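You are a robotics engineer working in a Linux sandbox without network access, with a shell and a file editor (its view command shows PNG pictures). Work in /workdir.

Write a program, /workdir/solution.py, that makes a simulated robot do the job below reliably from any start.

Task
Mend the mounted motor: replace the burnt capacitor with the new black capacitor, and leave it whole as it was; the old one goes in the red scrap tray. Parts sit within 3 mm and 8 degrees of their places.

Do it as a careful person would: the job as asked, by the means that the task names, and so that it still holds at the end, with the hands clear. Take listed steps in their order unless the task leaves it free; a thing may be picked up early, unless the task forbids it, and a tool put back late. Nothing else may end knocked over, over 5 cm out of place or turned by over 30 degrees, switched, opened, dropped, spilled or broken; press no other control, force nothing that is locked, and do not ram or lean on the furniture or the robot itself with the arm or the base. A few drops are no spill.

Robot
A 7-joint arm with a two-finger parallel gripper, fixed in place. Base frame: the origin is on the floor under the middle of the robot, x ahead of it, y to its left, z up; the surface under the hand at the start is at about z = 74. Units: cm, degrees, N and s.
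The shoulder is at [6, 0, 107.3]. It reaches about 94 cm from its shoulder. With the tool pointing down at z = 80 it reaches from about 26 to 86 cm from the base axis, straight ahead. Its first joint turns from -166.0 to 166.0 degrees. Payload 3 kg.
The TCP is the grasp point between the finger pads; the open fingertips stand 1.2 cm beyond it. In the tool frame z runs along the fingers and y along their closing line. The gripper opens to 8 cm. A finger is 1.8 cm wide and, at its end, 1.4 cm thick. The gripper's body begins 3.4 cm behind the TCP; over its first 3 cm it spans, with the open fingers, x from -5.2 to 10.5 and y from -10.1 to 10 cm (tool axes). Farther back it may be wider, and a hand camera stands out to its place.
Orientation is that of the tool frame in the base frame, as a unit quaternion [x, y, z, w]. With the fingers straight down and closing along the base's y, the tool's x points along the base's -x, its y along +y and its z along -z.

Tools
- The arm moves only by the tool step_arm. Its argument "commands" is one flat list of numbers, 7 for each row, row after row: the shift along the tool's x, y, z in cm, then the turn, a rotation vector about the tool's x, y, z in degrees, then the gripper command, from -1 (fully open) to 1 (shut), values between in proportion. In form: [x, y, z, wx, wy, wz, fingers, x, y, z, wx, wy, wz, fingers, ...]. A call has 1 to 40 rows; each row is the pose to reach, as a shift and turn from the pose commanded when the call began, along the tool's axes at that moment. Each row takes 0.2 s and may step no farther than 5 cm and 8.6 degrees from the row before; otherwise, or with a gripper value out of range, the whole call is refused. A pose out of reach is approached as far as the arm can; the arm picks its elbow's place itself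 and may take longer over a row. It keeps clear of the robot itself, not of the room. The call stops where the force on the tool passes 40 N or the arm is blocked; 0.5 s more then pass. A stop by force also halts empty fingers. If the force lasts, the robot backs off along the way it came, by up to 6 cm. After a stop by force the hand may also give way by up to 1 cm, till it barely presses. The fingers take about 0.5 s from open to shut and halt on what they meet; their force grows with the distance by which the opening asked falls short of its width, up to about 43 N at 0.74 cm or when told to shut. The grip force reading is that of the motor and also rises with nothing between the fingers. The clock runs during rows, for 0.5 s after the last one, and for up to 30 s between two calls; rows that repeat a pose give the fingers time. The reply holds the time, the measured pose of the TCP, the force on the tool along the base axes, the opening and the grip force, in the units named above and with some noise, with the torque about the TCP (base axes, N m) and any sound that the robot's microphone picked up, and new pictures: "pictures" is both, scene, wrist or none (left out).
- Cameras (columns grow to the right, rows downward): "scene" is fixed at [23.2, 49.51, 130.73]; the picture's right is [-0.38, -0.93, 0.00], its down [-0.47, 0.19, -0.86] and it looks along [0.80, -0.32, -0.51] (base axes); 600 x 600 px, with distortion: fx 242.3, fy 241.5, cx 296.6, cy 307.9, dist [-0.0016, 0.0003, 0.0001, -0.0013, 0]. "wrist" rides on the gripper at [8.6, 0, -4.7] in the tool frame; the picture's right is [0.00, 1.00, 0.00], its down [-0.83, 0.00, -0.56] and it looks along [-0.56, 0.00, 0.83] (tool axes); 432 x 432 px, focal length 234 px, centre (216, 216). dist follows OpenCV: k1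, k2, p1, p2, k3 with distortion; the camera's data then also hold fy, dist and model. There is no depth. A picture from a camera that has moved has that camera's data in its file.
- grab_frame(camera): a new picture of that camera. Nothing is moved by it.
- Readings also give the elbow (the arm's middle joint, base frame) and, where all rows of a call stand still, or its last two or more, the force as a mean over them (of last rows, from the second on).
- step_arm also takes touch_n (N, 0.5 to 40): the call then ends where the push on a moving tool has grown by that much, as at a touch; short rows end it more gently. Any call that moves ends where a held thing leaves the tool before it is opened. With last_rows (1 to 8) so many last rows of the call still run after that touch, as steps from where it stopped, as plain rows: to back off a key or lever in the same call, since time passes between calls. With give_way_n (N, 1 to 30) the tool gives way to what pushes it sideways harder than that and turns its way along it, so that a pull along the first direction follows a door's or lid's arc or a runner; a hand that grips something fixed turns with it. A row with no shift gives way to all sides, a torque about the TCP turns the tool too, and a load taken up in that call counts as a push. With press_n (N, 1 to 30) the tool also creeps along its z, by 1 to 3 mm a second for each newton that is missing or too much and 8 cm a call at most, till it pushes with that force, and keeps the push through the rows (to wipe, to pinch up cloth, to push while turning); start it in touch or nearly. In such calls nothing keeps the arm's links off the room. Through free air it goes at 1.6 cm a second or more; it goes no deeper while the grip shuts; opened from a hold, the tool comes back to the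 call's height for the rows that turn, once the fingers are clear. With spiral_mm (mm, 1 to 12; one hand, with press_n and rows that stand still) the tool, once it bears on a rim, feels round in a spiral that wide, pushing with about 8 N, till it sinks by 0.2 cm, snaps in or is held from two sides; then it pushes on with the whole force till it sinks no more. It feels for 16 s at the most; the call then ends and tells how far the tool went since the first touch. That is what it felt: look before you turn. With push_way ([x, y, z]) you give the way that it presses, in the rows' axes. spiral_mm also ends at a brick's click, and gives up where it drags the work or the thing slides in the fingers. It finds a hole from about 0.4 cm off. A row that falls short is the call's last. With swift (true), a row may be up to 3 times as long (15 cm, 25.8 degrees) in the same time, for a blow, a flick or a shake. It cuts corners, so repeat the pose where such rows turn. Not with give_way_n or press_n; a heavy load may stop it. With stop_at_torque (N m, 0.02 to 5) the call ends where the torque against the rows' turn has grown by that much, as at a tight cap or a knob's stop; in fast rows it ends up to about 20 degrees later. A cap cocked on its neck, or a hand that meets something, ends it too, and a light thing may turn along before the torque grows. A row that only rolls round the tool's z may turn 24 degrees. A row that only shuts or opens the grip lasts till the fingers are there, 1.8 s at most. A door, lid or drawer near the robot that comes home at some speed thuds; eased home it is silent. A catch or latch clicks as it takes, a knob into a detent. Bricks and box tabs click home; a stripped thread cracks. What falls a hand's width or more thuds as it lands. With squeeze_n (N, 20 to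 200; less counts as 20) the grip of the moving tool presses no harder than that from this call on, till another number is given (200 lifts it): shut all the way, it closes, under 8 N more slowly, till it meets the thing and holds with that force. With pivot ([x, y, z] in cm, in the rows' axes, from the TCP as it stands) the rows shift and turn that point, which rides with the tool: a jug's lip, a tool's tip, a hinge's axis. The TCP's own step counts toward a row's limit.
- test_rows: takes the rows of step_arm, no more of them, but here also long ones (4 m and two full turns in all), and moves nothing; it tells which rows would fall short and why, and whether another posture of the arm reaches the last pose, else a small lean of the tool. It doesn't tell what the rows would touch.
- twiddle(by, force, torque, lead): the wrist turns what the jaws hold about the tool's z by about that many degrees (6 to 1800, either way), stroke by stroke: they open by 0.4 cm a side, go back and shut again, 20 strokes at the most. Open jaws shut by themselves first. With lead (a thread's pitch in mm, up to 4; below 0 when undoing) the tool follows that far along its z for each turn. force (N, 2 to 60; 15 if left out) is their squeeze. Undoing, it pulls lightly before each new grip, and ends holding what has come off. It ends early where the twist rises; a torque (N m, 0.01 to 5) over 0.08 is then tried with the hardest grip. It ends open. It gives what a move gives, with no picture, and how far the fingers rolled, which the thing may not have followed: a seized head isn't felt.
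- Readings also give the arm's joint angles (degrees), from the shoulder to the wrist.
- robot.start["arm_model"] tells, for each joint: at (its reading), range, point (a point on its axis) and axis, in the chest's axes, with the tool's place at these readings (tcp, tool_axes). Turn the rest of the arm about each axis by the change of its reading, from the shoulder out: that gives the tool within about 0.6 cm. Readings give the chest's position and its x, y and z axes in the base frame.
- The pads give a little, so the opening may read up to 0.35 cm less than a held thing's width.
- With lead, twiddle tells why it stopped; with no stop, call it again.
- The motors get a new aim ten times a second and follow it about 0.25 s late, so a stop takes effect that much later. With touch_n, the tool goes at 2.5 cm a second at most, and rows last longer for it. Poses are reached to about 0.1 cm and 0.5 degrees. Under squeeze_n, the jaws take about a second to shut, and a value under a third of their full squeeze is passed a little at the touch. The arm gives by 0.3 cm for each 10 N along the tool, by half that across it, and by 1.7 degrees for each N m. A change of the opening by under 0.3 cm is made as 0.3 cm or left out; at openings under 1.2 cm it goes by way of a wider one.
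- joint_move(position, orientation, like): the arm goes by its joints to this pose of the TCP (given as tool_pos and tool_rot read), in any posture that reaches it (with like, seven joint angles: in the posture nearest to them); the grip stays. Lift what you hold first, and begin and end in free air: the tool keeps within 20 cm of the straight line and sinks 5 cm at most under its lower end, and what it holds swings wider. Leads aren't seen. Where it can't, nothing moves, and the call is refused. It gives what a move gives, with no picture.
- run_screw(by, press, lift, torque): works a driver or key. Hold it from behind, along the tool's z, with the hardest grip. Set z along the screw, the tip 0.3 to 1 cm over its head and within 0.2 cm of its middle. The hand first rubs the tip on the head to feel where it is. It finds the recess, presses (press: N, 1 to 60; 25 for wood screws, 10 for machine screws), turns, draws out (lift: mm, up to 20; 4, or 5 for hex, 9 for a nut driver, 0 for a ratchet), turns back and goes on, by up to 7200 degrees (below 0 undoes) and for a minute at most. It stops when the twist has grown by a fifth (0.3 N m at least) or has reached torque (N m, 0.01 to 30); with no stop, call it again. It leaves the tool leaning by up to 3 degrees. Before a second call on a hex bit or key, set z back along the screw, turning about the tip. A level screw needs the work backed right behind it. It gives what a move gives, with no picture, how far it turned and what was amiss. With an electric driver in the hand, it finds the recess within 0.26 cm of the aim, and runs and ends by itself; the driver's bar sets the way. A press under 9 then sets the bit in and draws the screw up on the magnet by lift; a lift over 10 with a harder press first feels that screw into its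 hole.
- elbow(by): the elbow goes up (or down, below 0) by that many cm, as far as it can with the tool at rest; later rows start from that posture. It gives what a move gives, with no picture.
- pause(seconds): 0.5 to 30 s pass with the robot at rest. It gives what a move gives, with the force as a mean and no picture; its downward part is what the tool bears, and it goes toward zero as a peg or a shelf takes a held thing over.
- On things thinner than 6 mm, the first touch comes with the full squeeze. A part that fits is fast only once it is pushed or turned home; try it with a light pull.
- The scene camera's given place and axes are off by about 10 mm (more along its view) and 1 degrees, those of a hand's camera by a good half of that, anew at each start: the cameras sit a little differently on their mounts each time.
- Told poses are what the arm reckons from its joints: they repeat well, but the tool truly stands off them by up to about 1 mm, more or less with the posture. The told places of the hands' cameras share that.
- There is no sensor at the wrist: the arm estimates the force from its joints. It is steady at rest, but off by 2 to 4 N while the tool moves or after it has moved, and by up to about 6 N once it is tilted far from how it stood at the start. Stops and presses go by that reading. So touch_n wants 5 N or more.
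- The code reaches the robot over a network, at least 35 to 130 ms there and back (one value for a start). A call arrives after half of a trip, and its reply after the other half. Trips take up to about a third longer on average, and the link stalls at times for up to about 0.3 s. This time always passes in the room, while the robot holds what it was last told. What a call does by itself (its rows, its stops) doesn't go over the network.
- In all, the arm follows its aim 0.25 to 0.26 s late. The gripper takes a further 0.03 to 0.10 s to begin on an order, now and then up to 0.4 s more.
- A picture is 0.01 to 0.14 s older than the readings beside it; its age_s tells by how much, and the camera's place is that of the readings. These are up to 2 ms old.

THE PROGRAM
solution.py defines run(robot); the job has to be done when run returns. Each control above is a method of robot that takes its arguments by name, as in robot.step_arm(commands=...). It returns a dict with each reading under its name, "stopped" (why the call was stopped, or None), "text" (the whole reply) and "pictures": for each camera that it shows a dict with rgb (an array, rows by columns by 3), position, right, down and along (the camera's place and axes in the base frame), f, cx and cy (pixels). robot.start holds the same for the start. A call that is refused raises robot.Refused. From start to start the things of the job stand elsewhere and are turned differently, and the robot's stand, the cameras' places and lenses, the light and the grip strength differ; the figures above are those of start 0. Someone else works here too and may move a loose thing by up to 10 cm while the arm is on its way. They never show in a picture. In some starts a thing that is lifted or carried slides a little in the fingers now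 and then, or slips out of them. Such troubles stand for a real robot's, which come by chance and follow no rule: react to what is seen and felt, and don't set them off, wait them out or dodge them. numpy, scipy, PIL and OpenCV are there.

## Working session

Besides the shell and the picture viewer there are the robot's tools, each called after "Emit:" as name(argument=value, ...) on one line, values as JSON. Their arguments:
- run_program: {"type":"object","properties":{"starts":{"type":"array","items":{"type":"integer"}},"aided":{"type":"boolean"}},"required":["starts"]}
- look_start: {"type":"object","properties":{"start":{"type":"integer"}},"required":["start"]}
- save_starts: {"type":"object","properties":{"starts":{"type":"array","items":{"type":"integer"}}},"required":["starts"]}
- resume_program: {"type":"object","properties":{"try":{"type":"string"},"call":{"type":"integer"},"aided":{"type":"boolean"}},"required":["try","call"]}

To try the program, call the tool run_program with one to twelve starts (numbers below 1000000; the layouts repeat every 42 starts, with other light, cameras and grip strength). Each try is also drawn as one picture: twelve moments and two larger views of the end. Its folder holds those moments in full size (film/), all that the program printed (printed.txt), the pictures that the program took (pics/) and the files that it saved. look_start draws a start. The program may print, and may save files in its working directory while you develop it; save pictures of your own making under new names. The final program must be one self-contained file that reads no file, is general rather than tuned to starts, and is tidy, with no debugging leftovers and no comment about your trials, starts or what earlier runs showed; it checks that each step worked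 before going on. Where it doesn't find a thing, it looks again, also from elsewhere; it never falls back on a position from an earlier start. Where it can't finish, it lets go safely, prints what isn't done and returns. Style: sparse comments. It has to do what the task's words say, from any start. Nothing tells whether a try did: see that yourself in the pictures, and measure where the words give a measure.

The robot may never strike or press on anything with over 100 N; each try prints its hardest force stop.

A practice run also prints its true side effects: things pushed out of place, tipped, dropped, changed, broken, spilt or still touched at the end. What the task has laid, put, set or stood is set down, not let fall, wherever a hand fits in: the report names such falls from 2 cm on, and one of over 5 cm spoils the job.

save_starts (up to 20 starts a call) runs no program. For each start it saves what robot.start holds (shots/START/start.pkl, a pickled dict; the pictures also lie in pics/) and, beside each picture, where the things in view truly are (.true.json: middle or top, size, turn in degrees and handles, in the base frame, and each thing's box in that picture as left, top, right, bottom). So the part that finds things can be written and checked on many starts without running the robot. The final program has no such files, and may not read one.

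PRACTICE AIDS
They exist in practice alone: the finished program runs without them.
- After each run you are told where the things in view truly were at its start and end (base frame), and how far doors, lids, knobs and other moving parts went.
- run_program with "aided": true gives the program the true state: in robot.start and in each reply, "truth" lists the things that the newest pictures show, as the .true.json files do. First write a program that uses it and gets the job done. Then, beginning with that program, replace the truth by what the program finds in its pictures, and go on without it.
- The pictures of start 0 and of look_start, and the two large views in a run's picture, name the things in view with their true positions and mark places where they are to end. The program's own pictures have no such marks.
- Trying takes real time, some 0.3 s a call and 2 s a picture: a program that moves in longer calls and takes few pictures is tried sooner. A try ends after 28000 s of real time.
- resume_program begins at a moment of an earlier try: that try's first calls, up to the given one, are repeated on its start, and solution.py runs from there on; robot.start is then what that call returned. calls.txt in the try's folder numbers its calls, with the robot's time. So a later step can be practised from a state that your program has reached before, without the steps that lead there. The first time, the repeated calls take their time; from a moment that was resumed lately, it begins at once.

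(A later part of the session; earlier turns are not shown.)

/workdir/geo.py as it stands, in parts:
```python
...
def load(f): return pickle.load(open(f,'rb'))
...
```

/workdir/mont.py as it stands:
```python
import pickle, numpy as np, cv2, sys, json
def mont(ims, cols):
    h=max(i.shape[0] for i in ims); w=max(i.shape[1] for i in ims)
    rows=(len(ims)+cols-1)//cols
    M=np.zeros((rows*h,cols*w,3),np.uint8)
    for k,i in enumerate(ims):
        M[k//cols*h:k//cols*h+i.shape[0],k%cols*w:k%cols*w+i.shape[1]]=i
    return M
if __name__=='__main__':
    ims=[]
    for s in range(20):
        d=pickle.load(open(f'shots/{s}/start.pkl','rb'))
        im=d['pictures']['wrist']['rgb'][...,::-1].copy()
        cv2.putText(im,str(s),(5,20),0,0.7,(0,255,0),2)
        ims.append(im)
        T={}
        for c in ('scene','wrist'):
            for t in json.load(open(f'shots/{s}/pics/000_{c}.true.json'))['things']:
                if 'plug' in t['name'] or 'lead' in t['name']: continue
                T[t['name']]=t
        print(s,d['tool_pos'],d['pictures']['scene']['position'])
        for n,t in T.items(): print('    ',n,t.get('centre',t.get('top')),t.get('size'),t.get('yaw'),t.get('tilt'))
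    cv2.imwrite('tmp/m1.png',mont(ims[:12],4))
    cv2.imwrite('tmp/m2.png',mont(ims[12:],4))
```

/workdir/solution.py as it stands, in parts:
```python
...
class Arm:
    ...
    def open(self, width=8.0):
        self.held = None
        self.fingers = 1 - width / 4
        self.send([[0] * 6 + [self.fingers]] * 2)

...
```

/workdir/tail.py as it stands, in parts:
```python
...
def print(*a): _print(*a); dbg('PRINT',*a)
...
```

```bash
cd /workdir && cat > tmp/final_check.py <<'P'
import glob,json,cv2,numpy as np,sys
sys.path.insert(0,'/workdir')
from mont import mont
ims=[]
for s in range(32,42):
    fs=sorted(glob.glob(f'runs/064_start{s}/pics/*_wrist.json')); D=[json.load(open(f)) for f in fs]
    same=[k for k,d in enumerate(D) if np.linalg.norm(np.subtract(d['position'],D[-1]['position']))<0.5 and np.dot(d['along'],D[-1]['along'])>0.999]
    print(s,same,len(D))
    for k,t in ((same[0],'plugged'),(same[-1],'end')):
        im=cv2.imread(fs[k].replace('.json','.png'))[90:270,126:306]
        im=cv2.resize(np.uint8(255*(im/255.)**0.7),None,fx=1.7,fy=1.7,interpolation=cv2.INTER_CUBIC)
        cv2.putText(im,f'{s} {t} #{k}',(3,14),0,.5,(0,255,255),1); ims.append(im)
order=[ims[2*i+j] for h in (0,5) for j in (0,1) for i in range(h,h+5)]
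cv2.imwrite('tmp/v.png',mont(order,5))
P
python tmp/final_check.py; for s in 32 33 34 35 36 37 38 39 40 41; do cmp solution.py runs/064_start$s/solution.py; done; ls runs/064_start3[2-9] | sort -u | head -20
```

```text
32 [26, 41, 80, 82] 83
33 [26, 38, 44, 46] 47
34 [31, 52, 58, 60] 61
35 [26, 38, 44, 46] 47
36 [39, 45, 47] 48
37 [30, 42, 48, 50] 51
38 [21, 36, 43, 45] 46
39 [21, 38, 51, 53] 54
40 [27, 39, 45, 47] 48
41 [21, 36, 42, 44] 45

calls.txt
film
film.png
pics
printed.txt
runs/064_start32:
runs/064_start33:
runs/064_start34:
runs/064_start35:
runs/064_start36:
runs/064_start37:
runs/064_start38:
runs/064_start39:
solution.py
```

View /workdir/tmp/v.png

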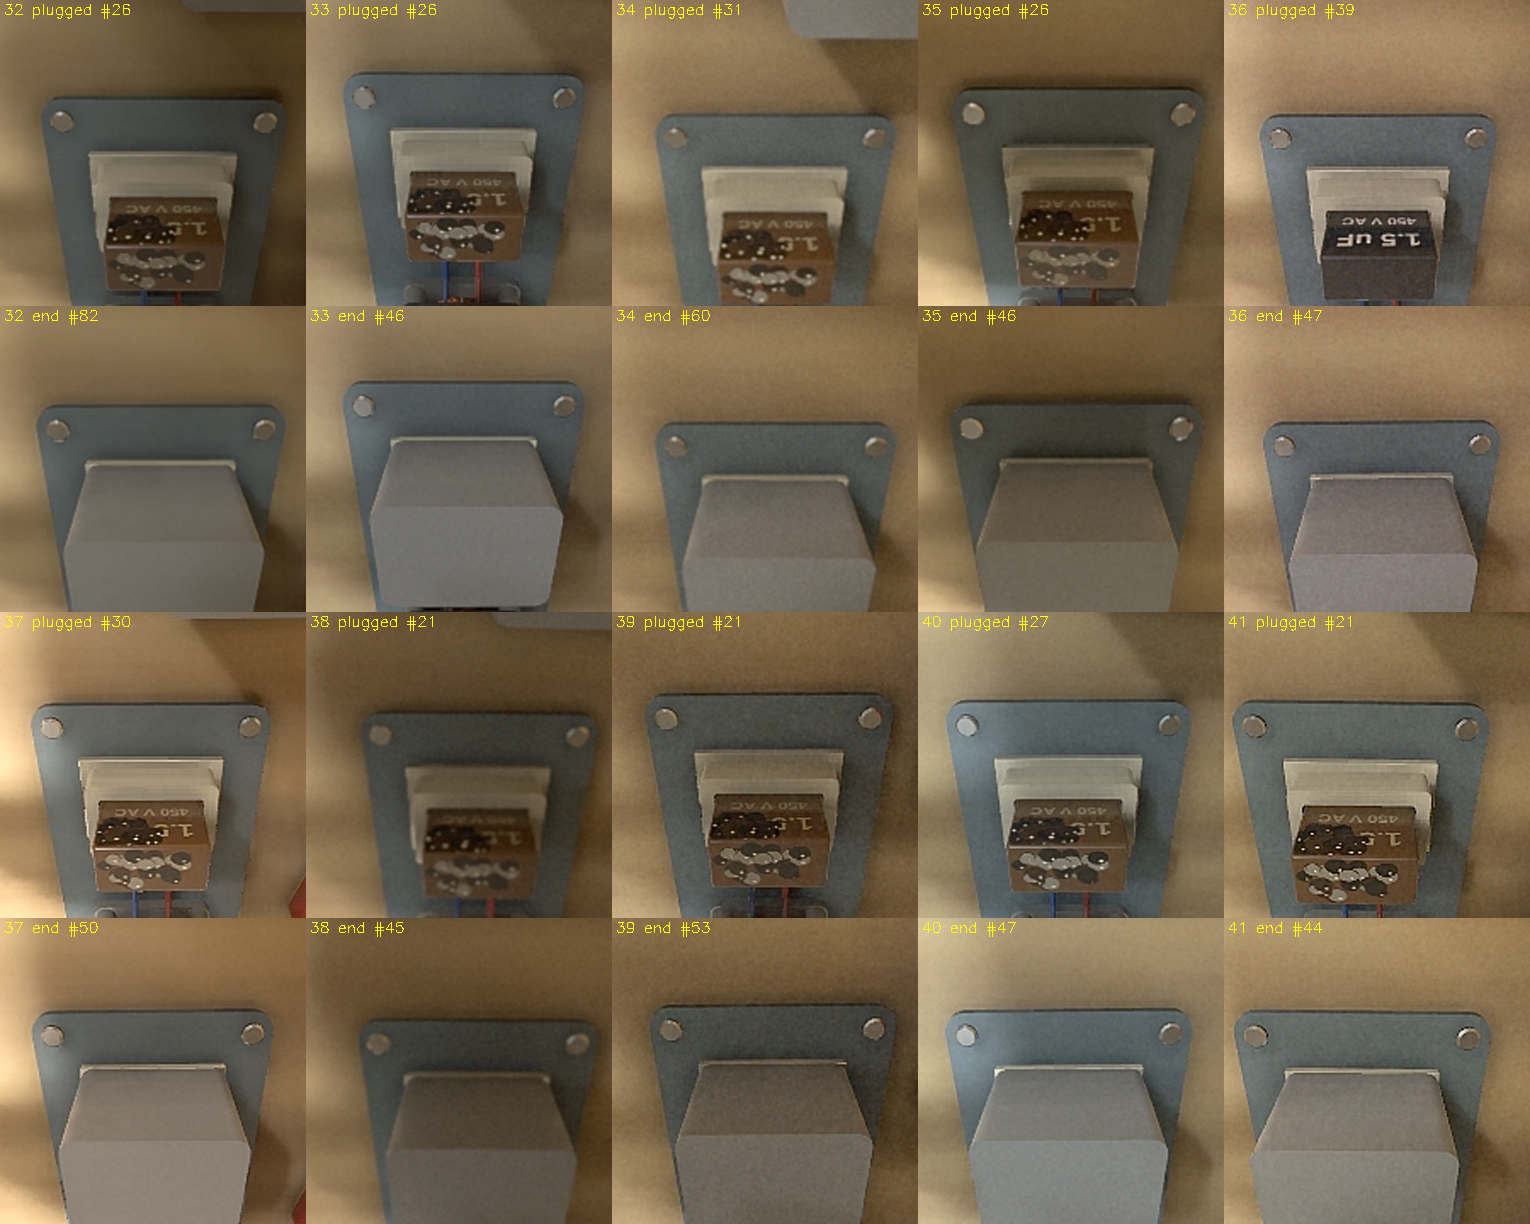

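```bash
cd /workdir && sed -i "s/((same\[0\],'plugged'),(same\[-1\],'end'))/((same[-3],'plugged'),)/; s/^order=.*/order=ims/" tmp/final_check.py && python tmp/final_check.py >/dev/null && python - <<'P'
import glob,cv2,sys,numpy as np
sys.path.insert(0,'/workdir')
from mont import mont
for s,rng,name in ((34,range(8,50),'a'),(32,range(40,80),'b')):
    fs=sorted(glob.glob(f'/workdir/runs/064_start{s}/pics/*_wrist.png')); ims=[]
    for k in rng:
        im=cv2.resize(cv2.imread(fs[k]),(200,200),interpolation=cv2.INTER_AREA); cv2.putText(im,f'{s} #{k}',(3,12),0,.42,(0,255,255),1); ims.append(im)
    cv2.imwrite(f'/workdir/tmp/{name}.png',mont(ims,8))
P
```

```text
(no output)
```

View /workdir/tmp/v.png

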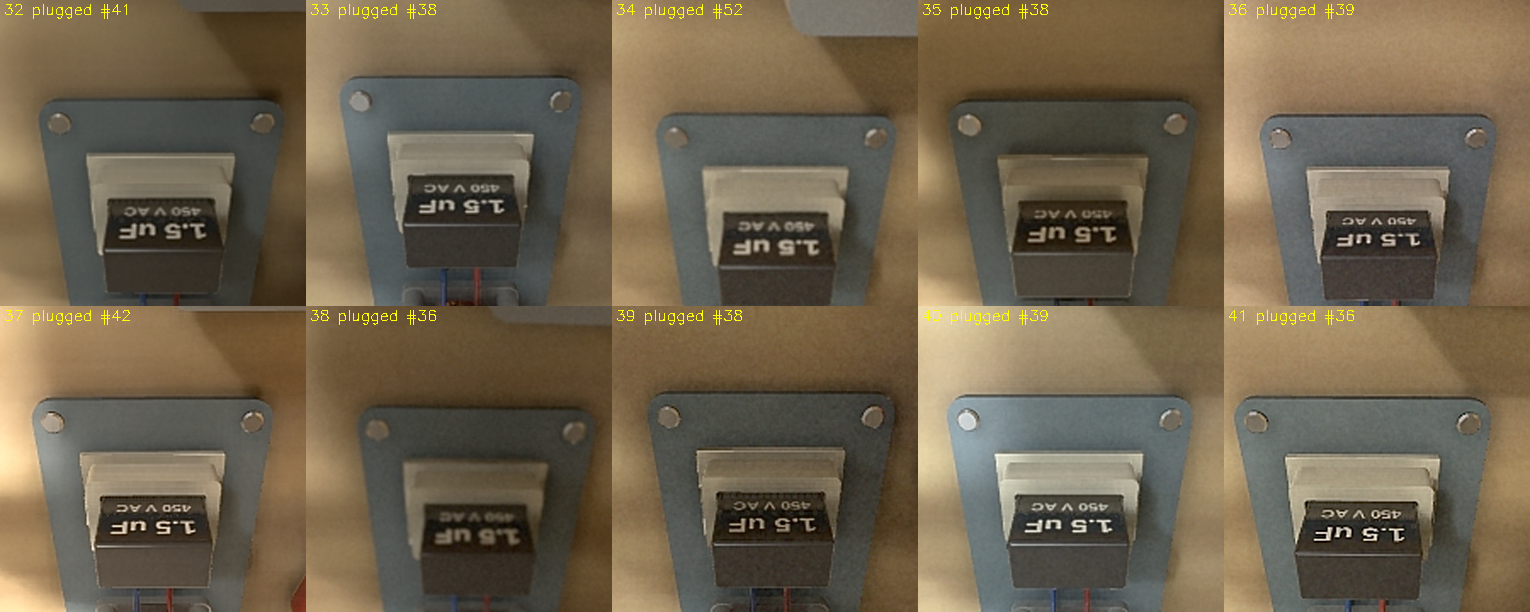

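View /workdir/tmp/a.png

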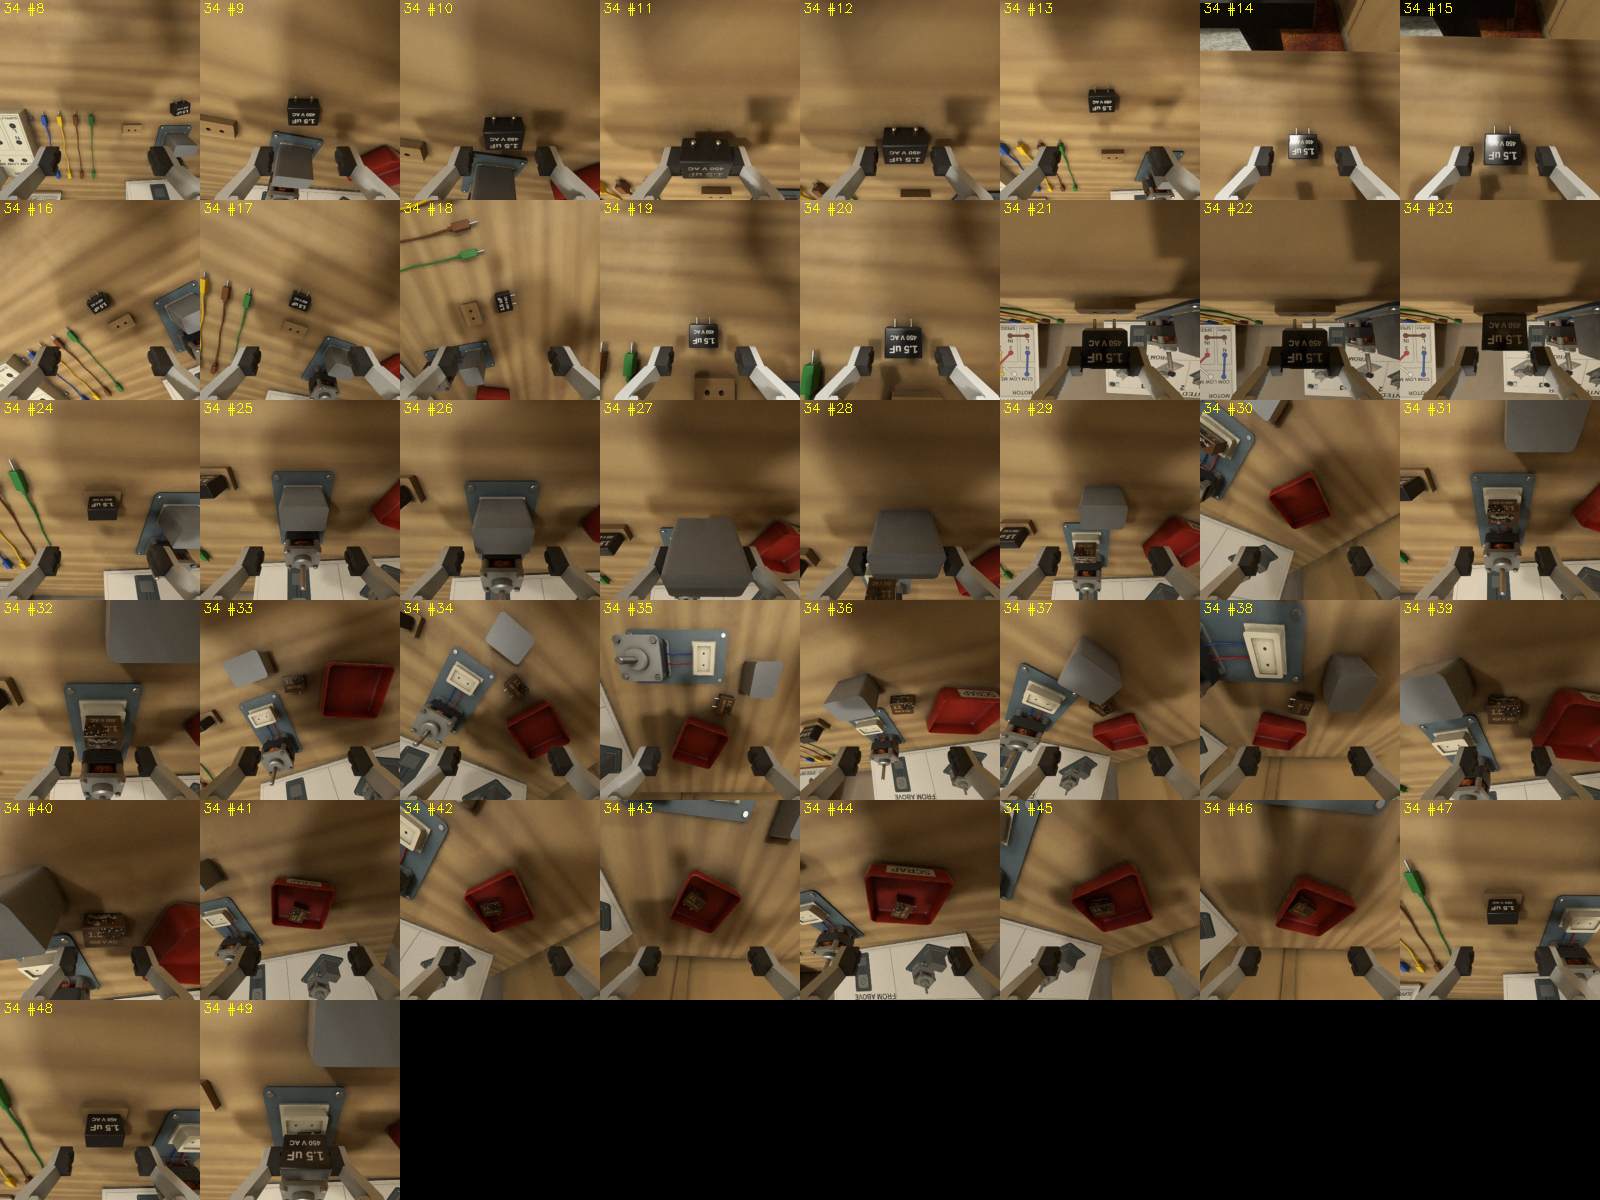

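View /workdir/tmp/b.png

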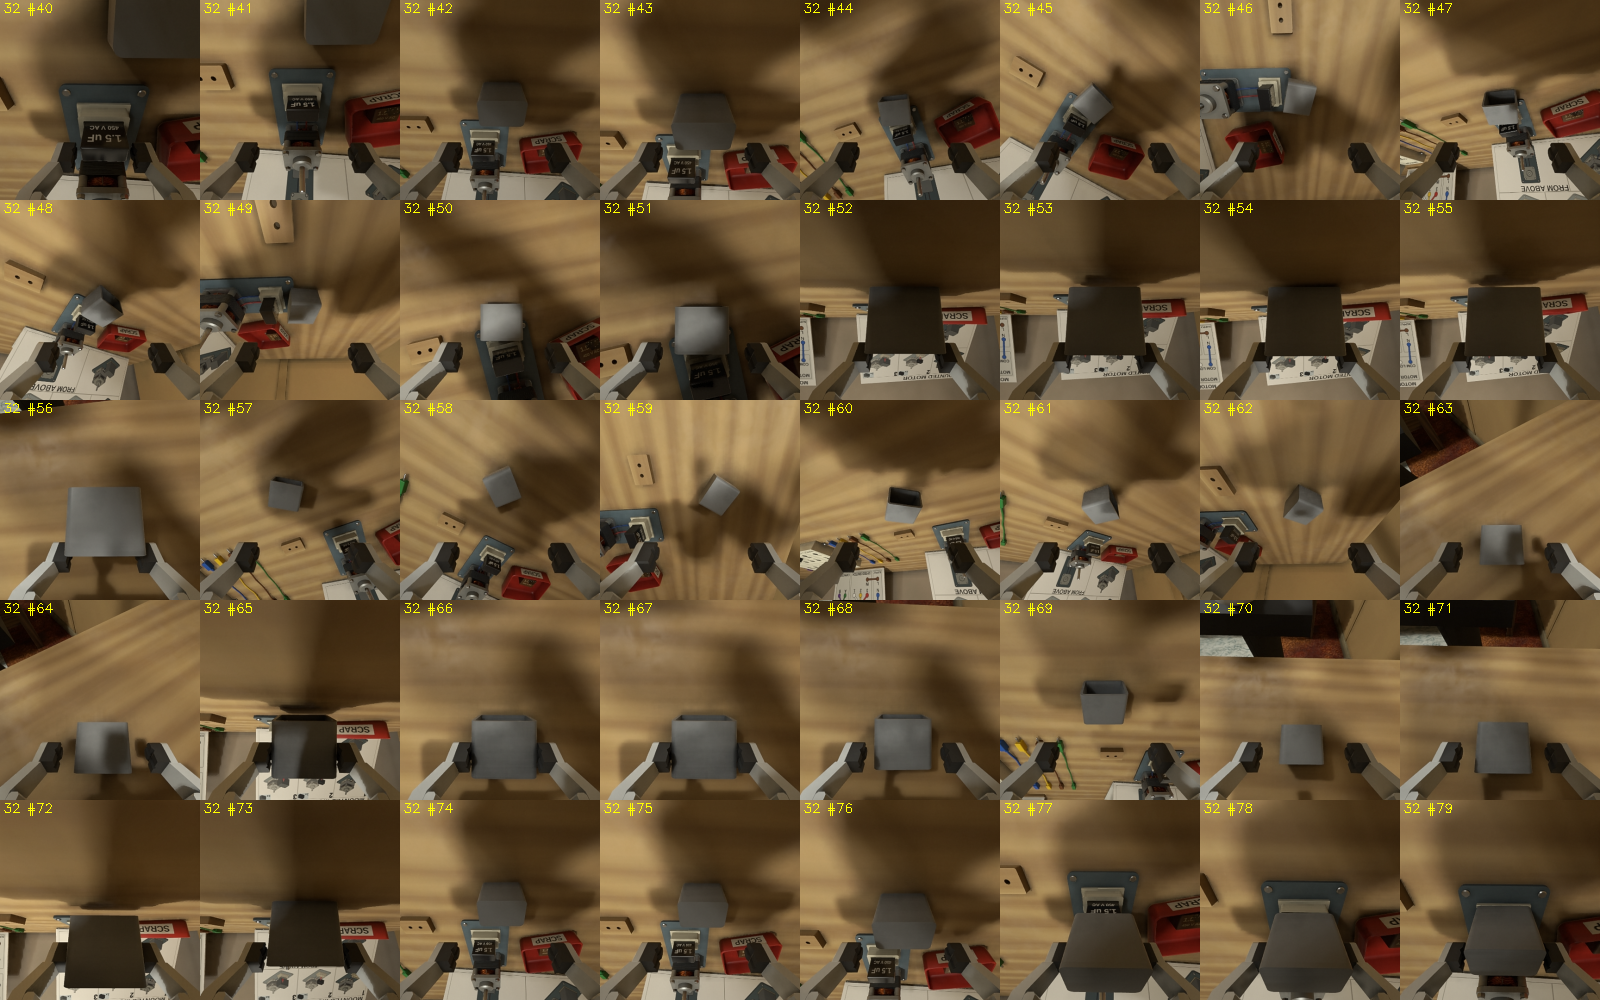

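```bash
cd /workdir && cmp solution.py runs/064_start41/solution.py && echo "solution.py is the tested file" && head -8 solution.py && tail -22 solution.py && grep -c "development only" solution.py; cat runs/064_start*/printed.txt | sort | uniq -c
```

```text
solution.py is the tested file
"""Replaces a mounted motor's burnt capacitor, guided by the wrist camera.

The new capacitor is first stood on its pins in the block, so that it can be taken from above. Then the cover
comes off, the burnt capacitor goes in the tray, and the new one and the cover are pressed till they snap home.
"""
from contextlib import suppress
from itertools import chain

        with suppress(Setback):
            arm.move(raised(arm.pose, max(TABLE_Z + 20 - arm.pose[2, 3], 0)))


def run(robot):
    job = Job(robot)
    steps = [("find the motor, the tray and the new capacitor", job.survey),
             ("stand the new capacitor in the block", lambda: job.bring(job.new, "block")),
             ("take the cover off", lambda: job.bring(job.cover, "park")),
             ("put the burnt capacitor in the tray", job.scrap),
             ("plug the new capacitor in", lambda: job.bring(job.new, "seat")),
             ("put the cover back", lambda: job.bring(job.cover, "seat")),
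             ("look the work over", job.inspect)]
    report = "The motor is mended and the burnt capacitor is in the tray."
    for done, (_, step) in enumerate(steps):
        try:
            step()
        except Exception as trouble:
            report = f"Stopped, because {trouble}. Not done: {'; '.join(name for name, _ in steps[done:])}."
            break
    job.leave()
    print(report)
0
     10 The motor is mended and the burnt capacitor is in the tray.
      1 Trying again: the cover is not where it was.
      2 Trying again: the cover met something on its way down.
      1 Trying again: the new capacitor is not where it was.
      6 Trying again: the part slipped out of the fingers.
```

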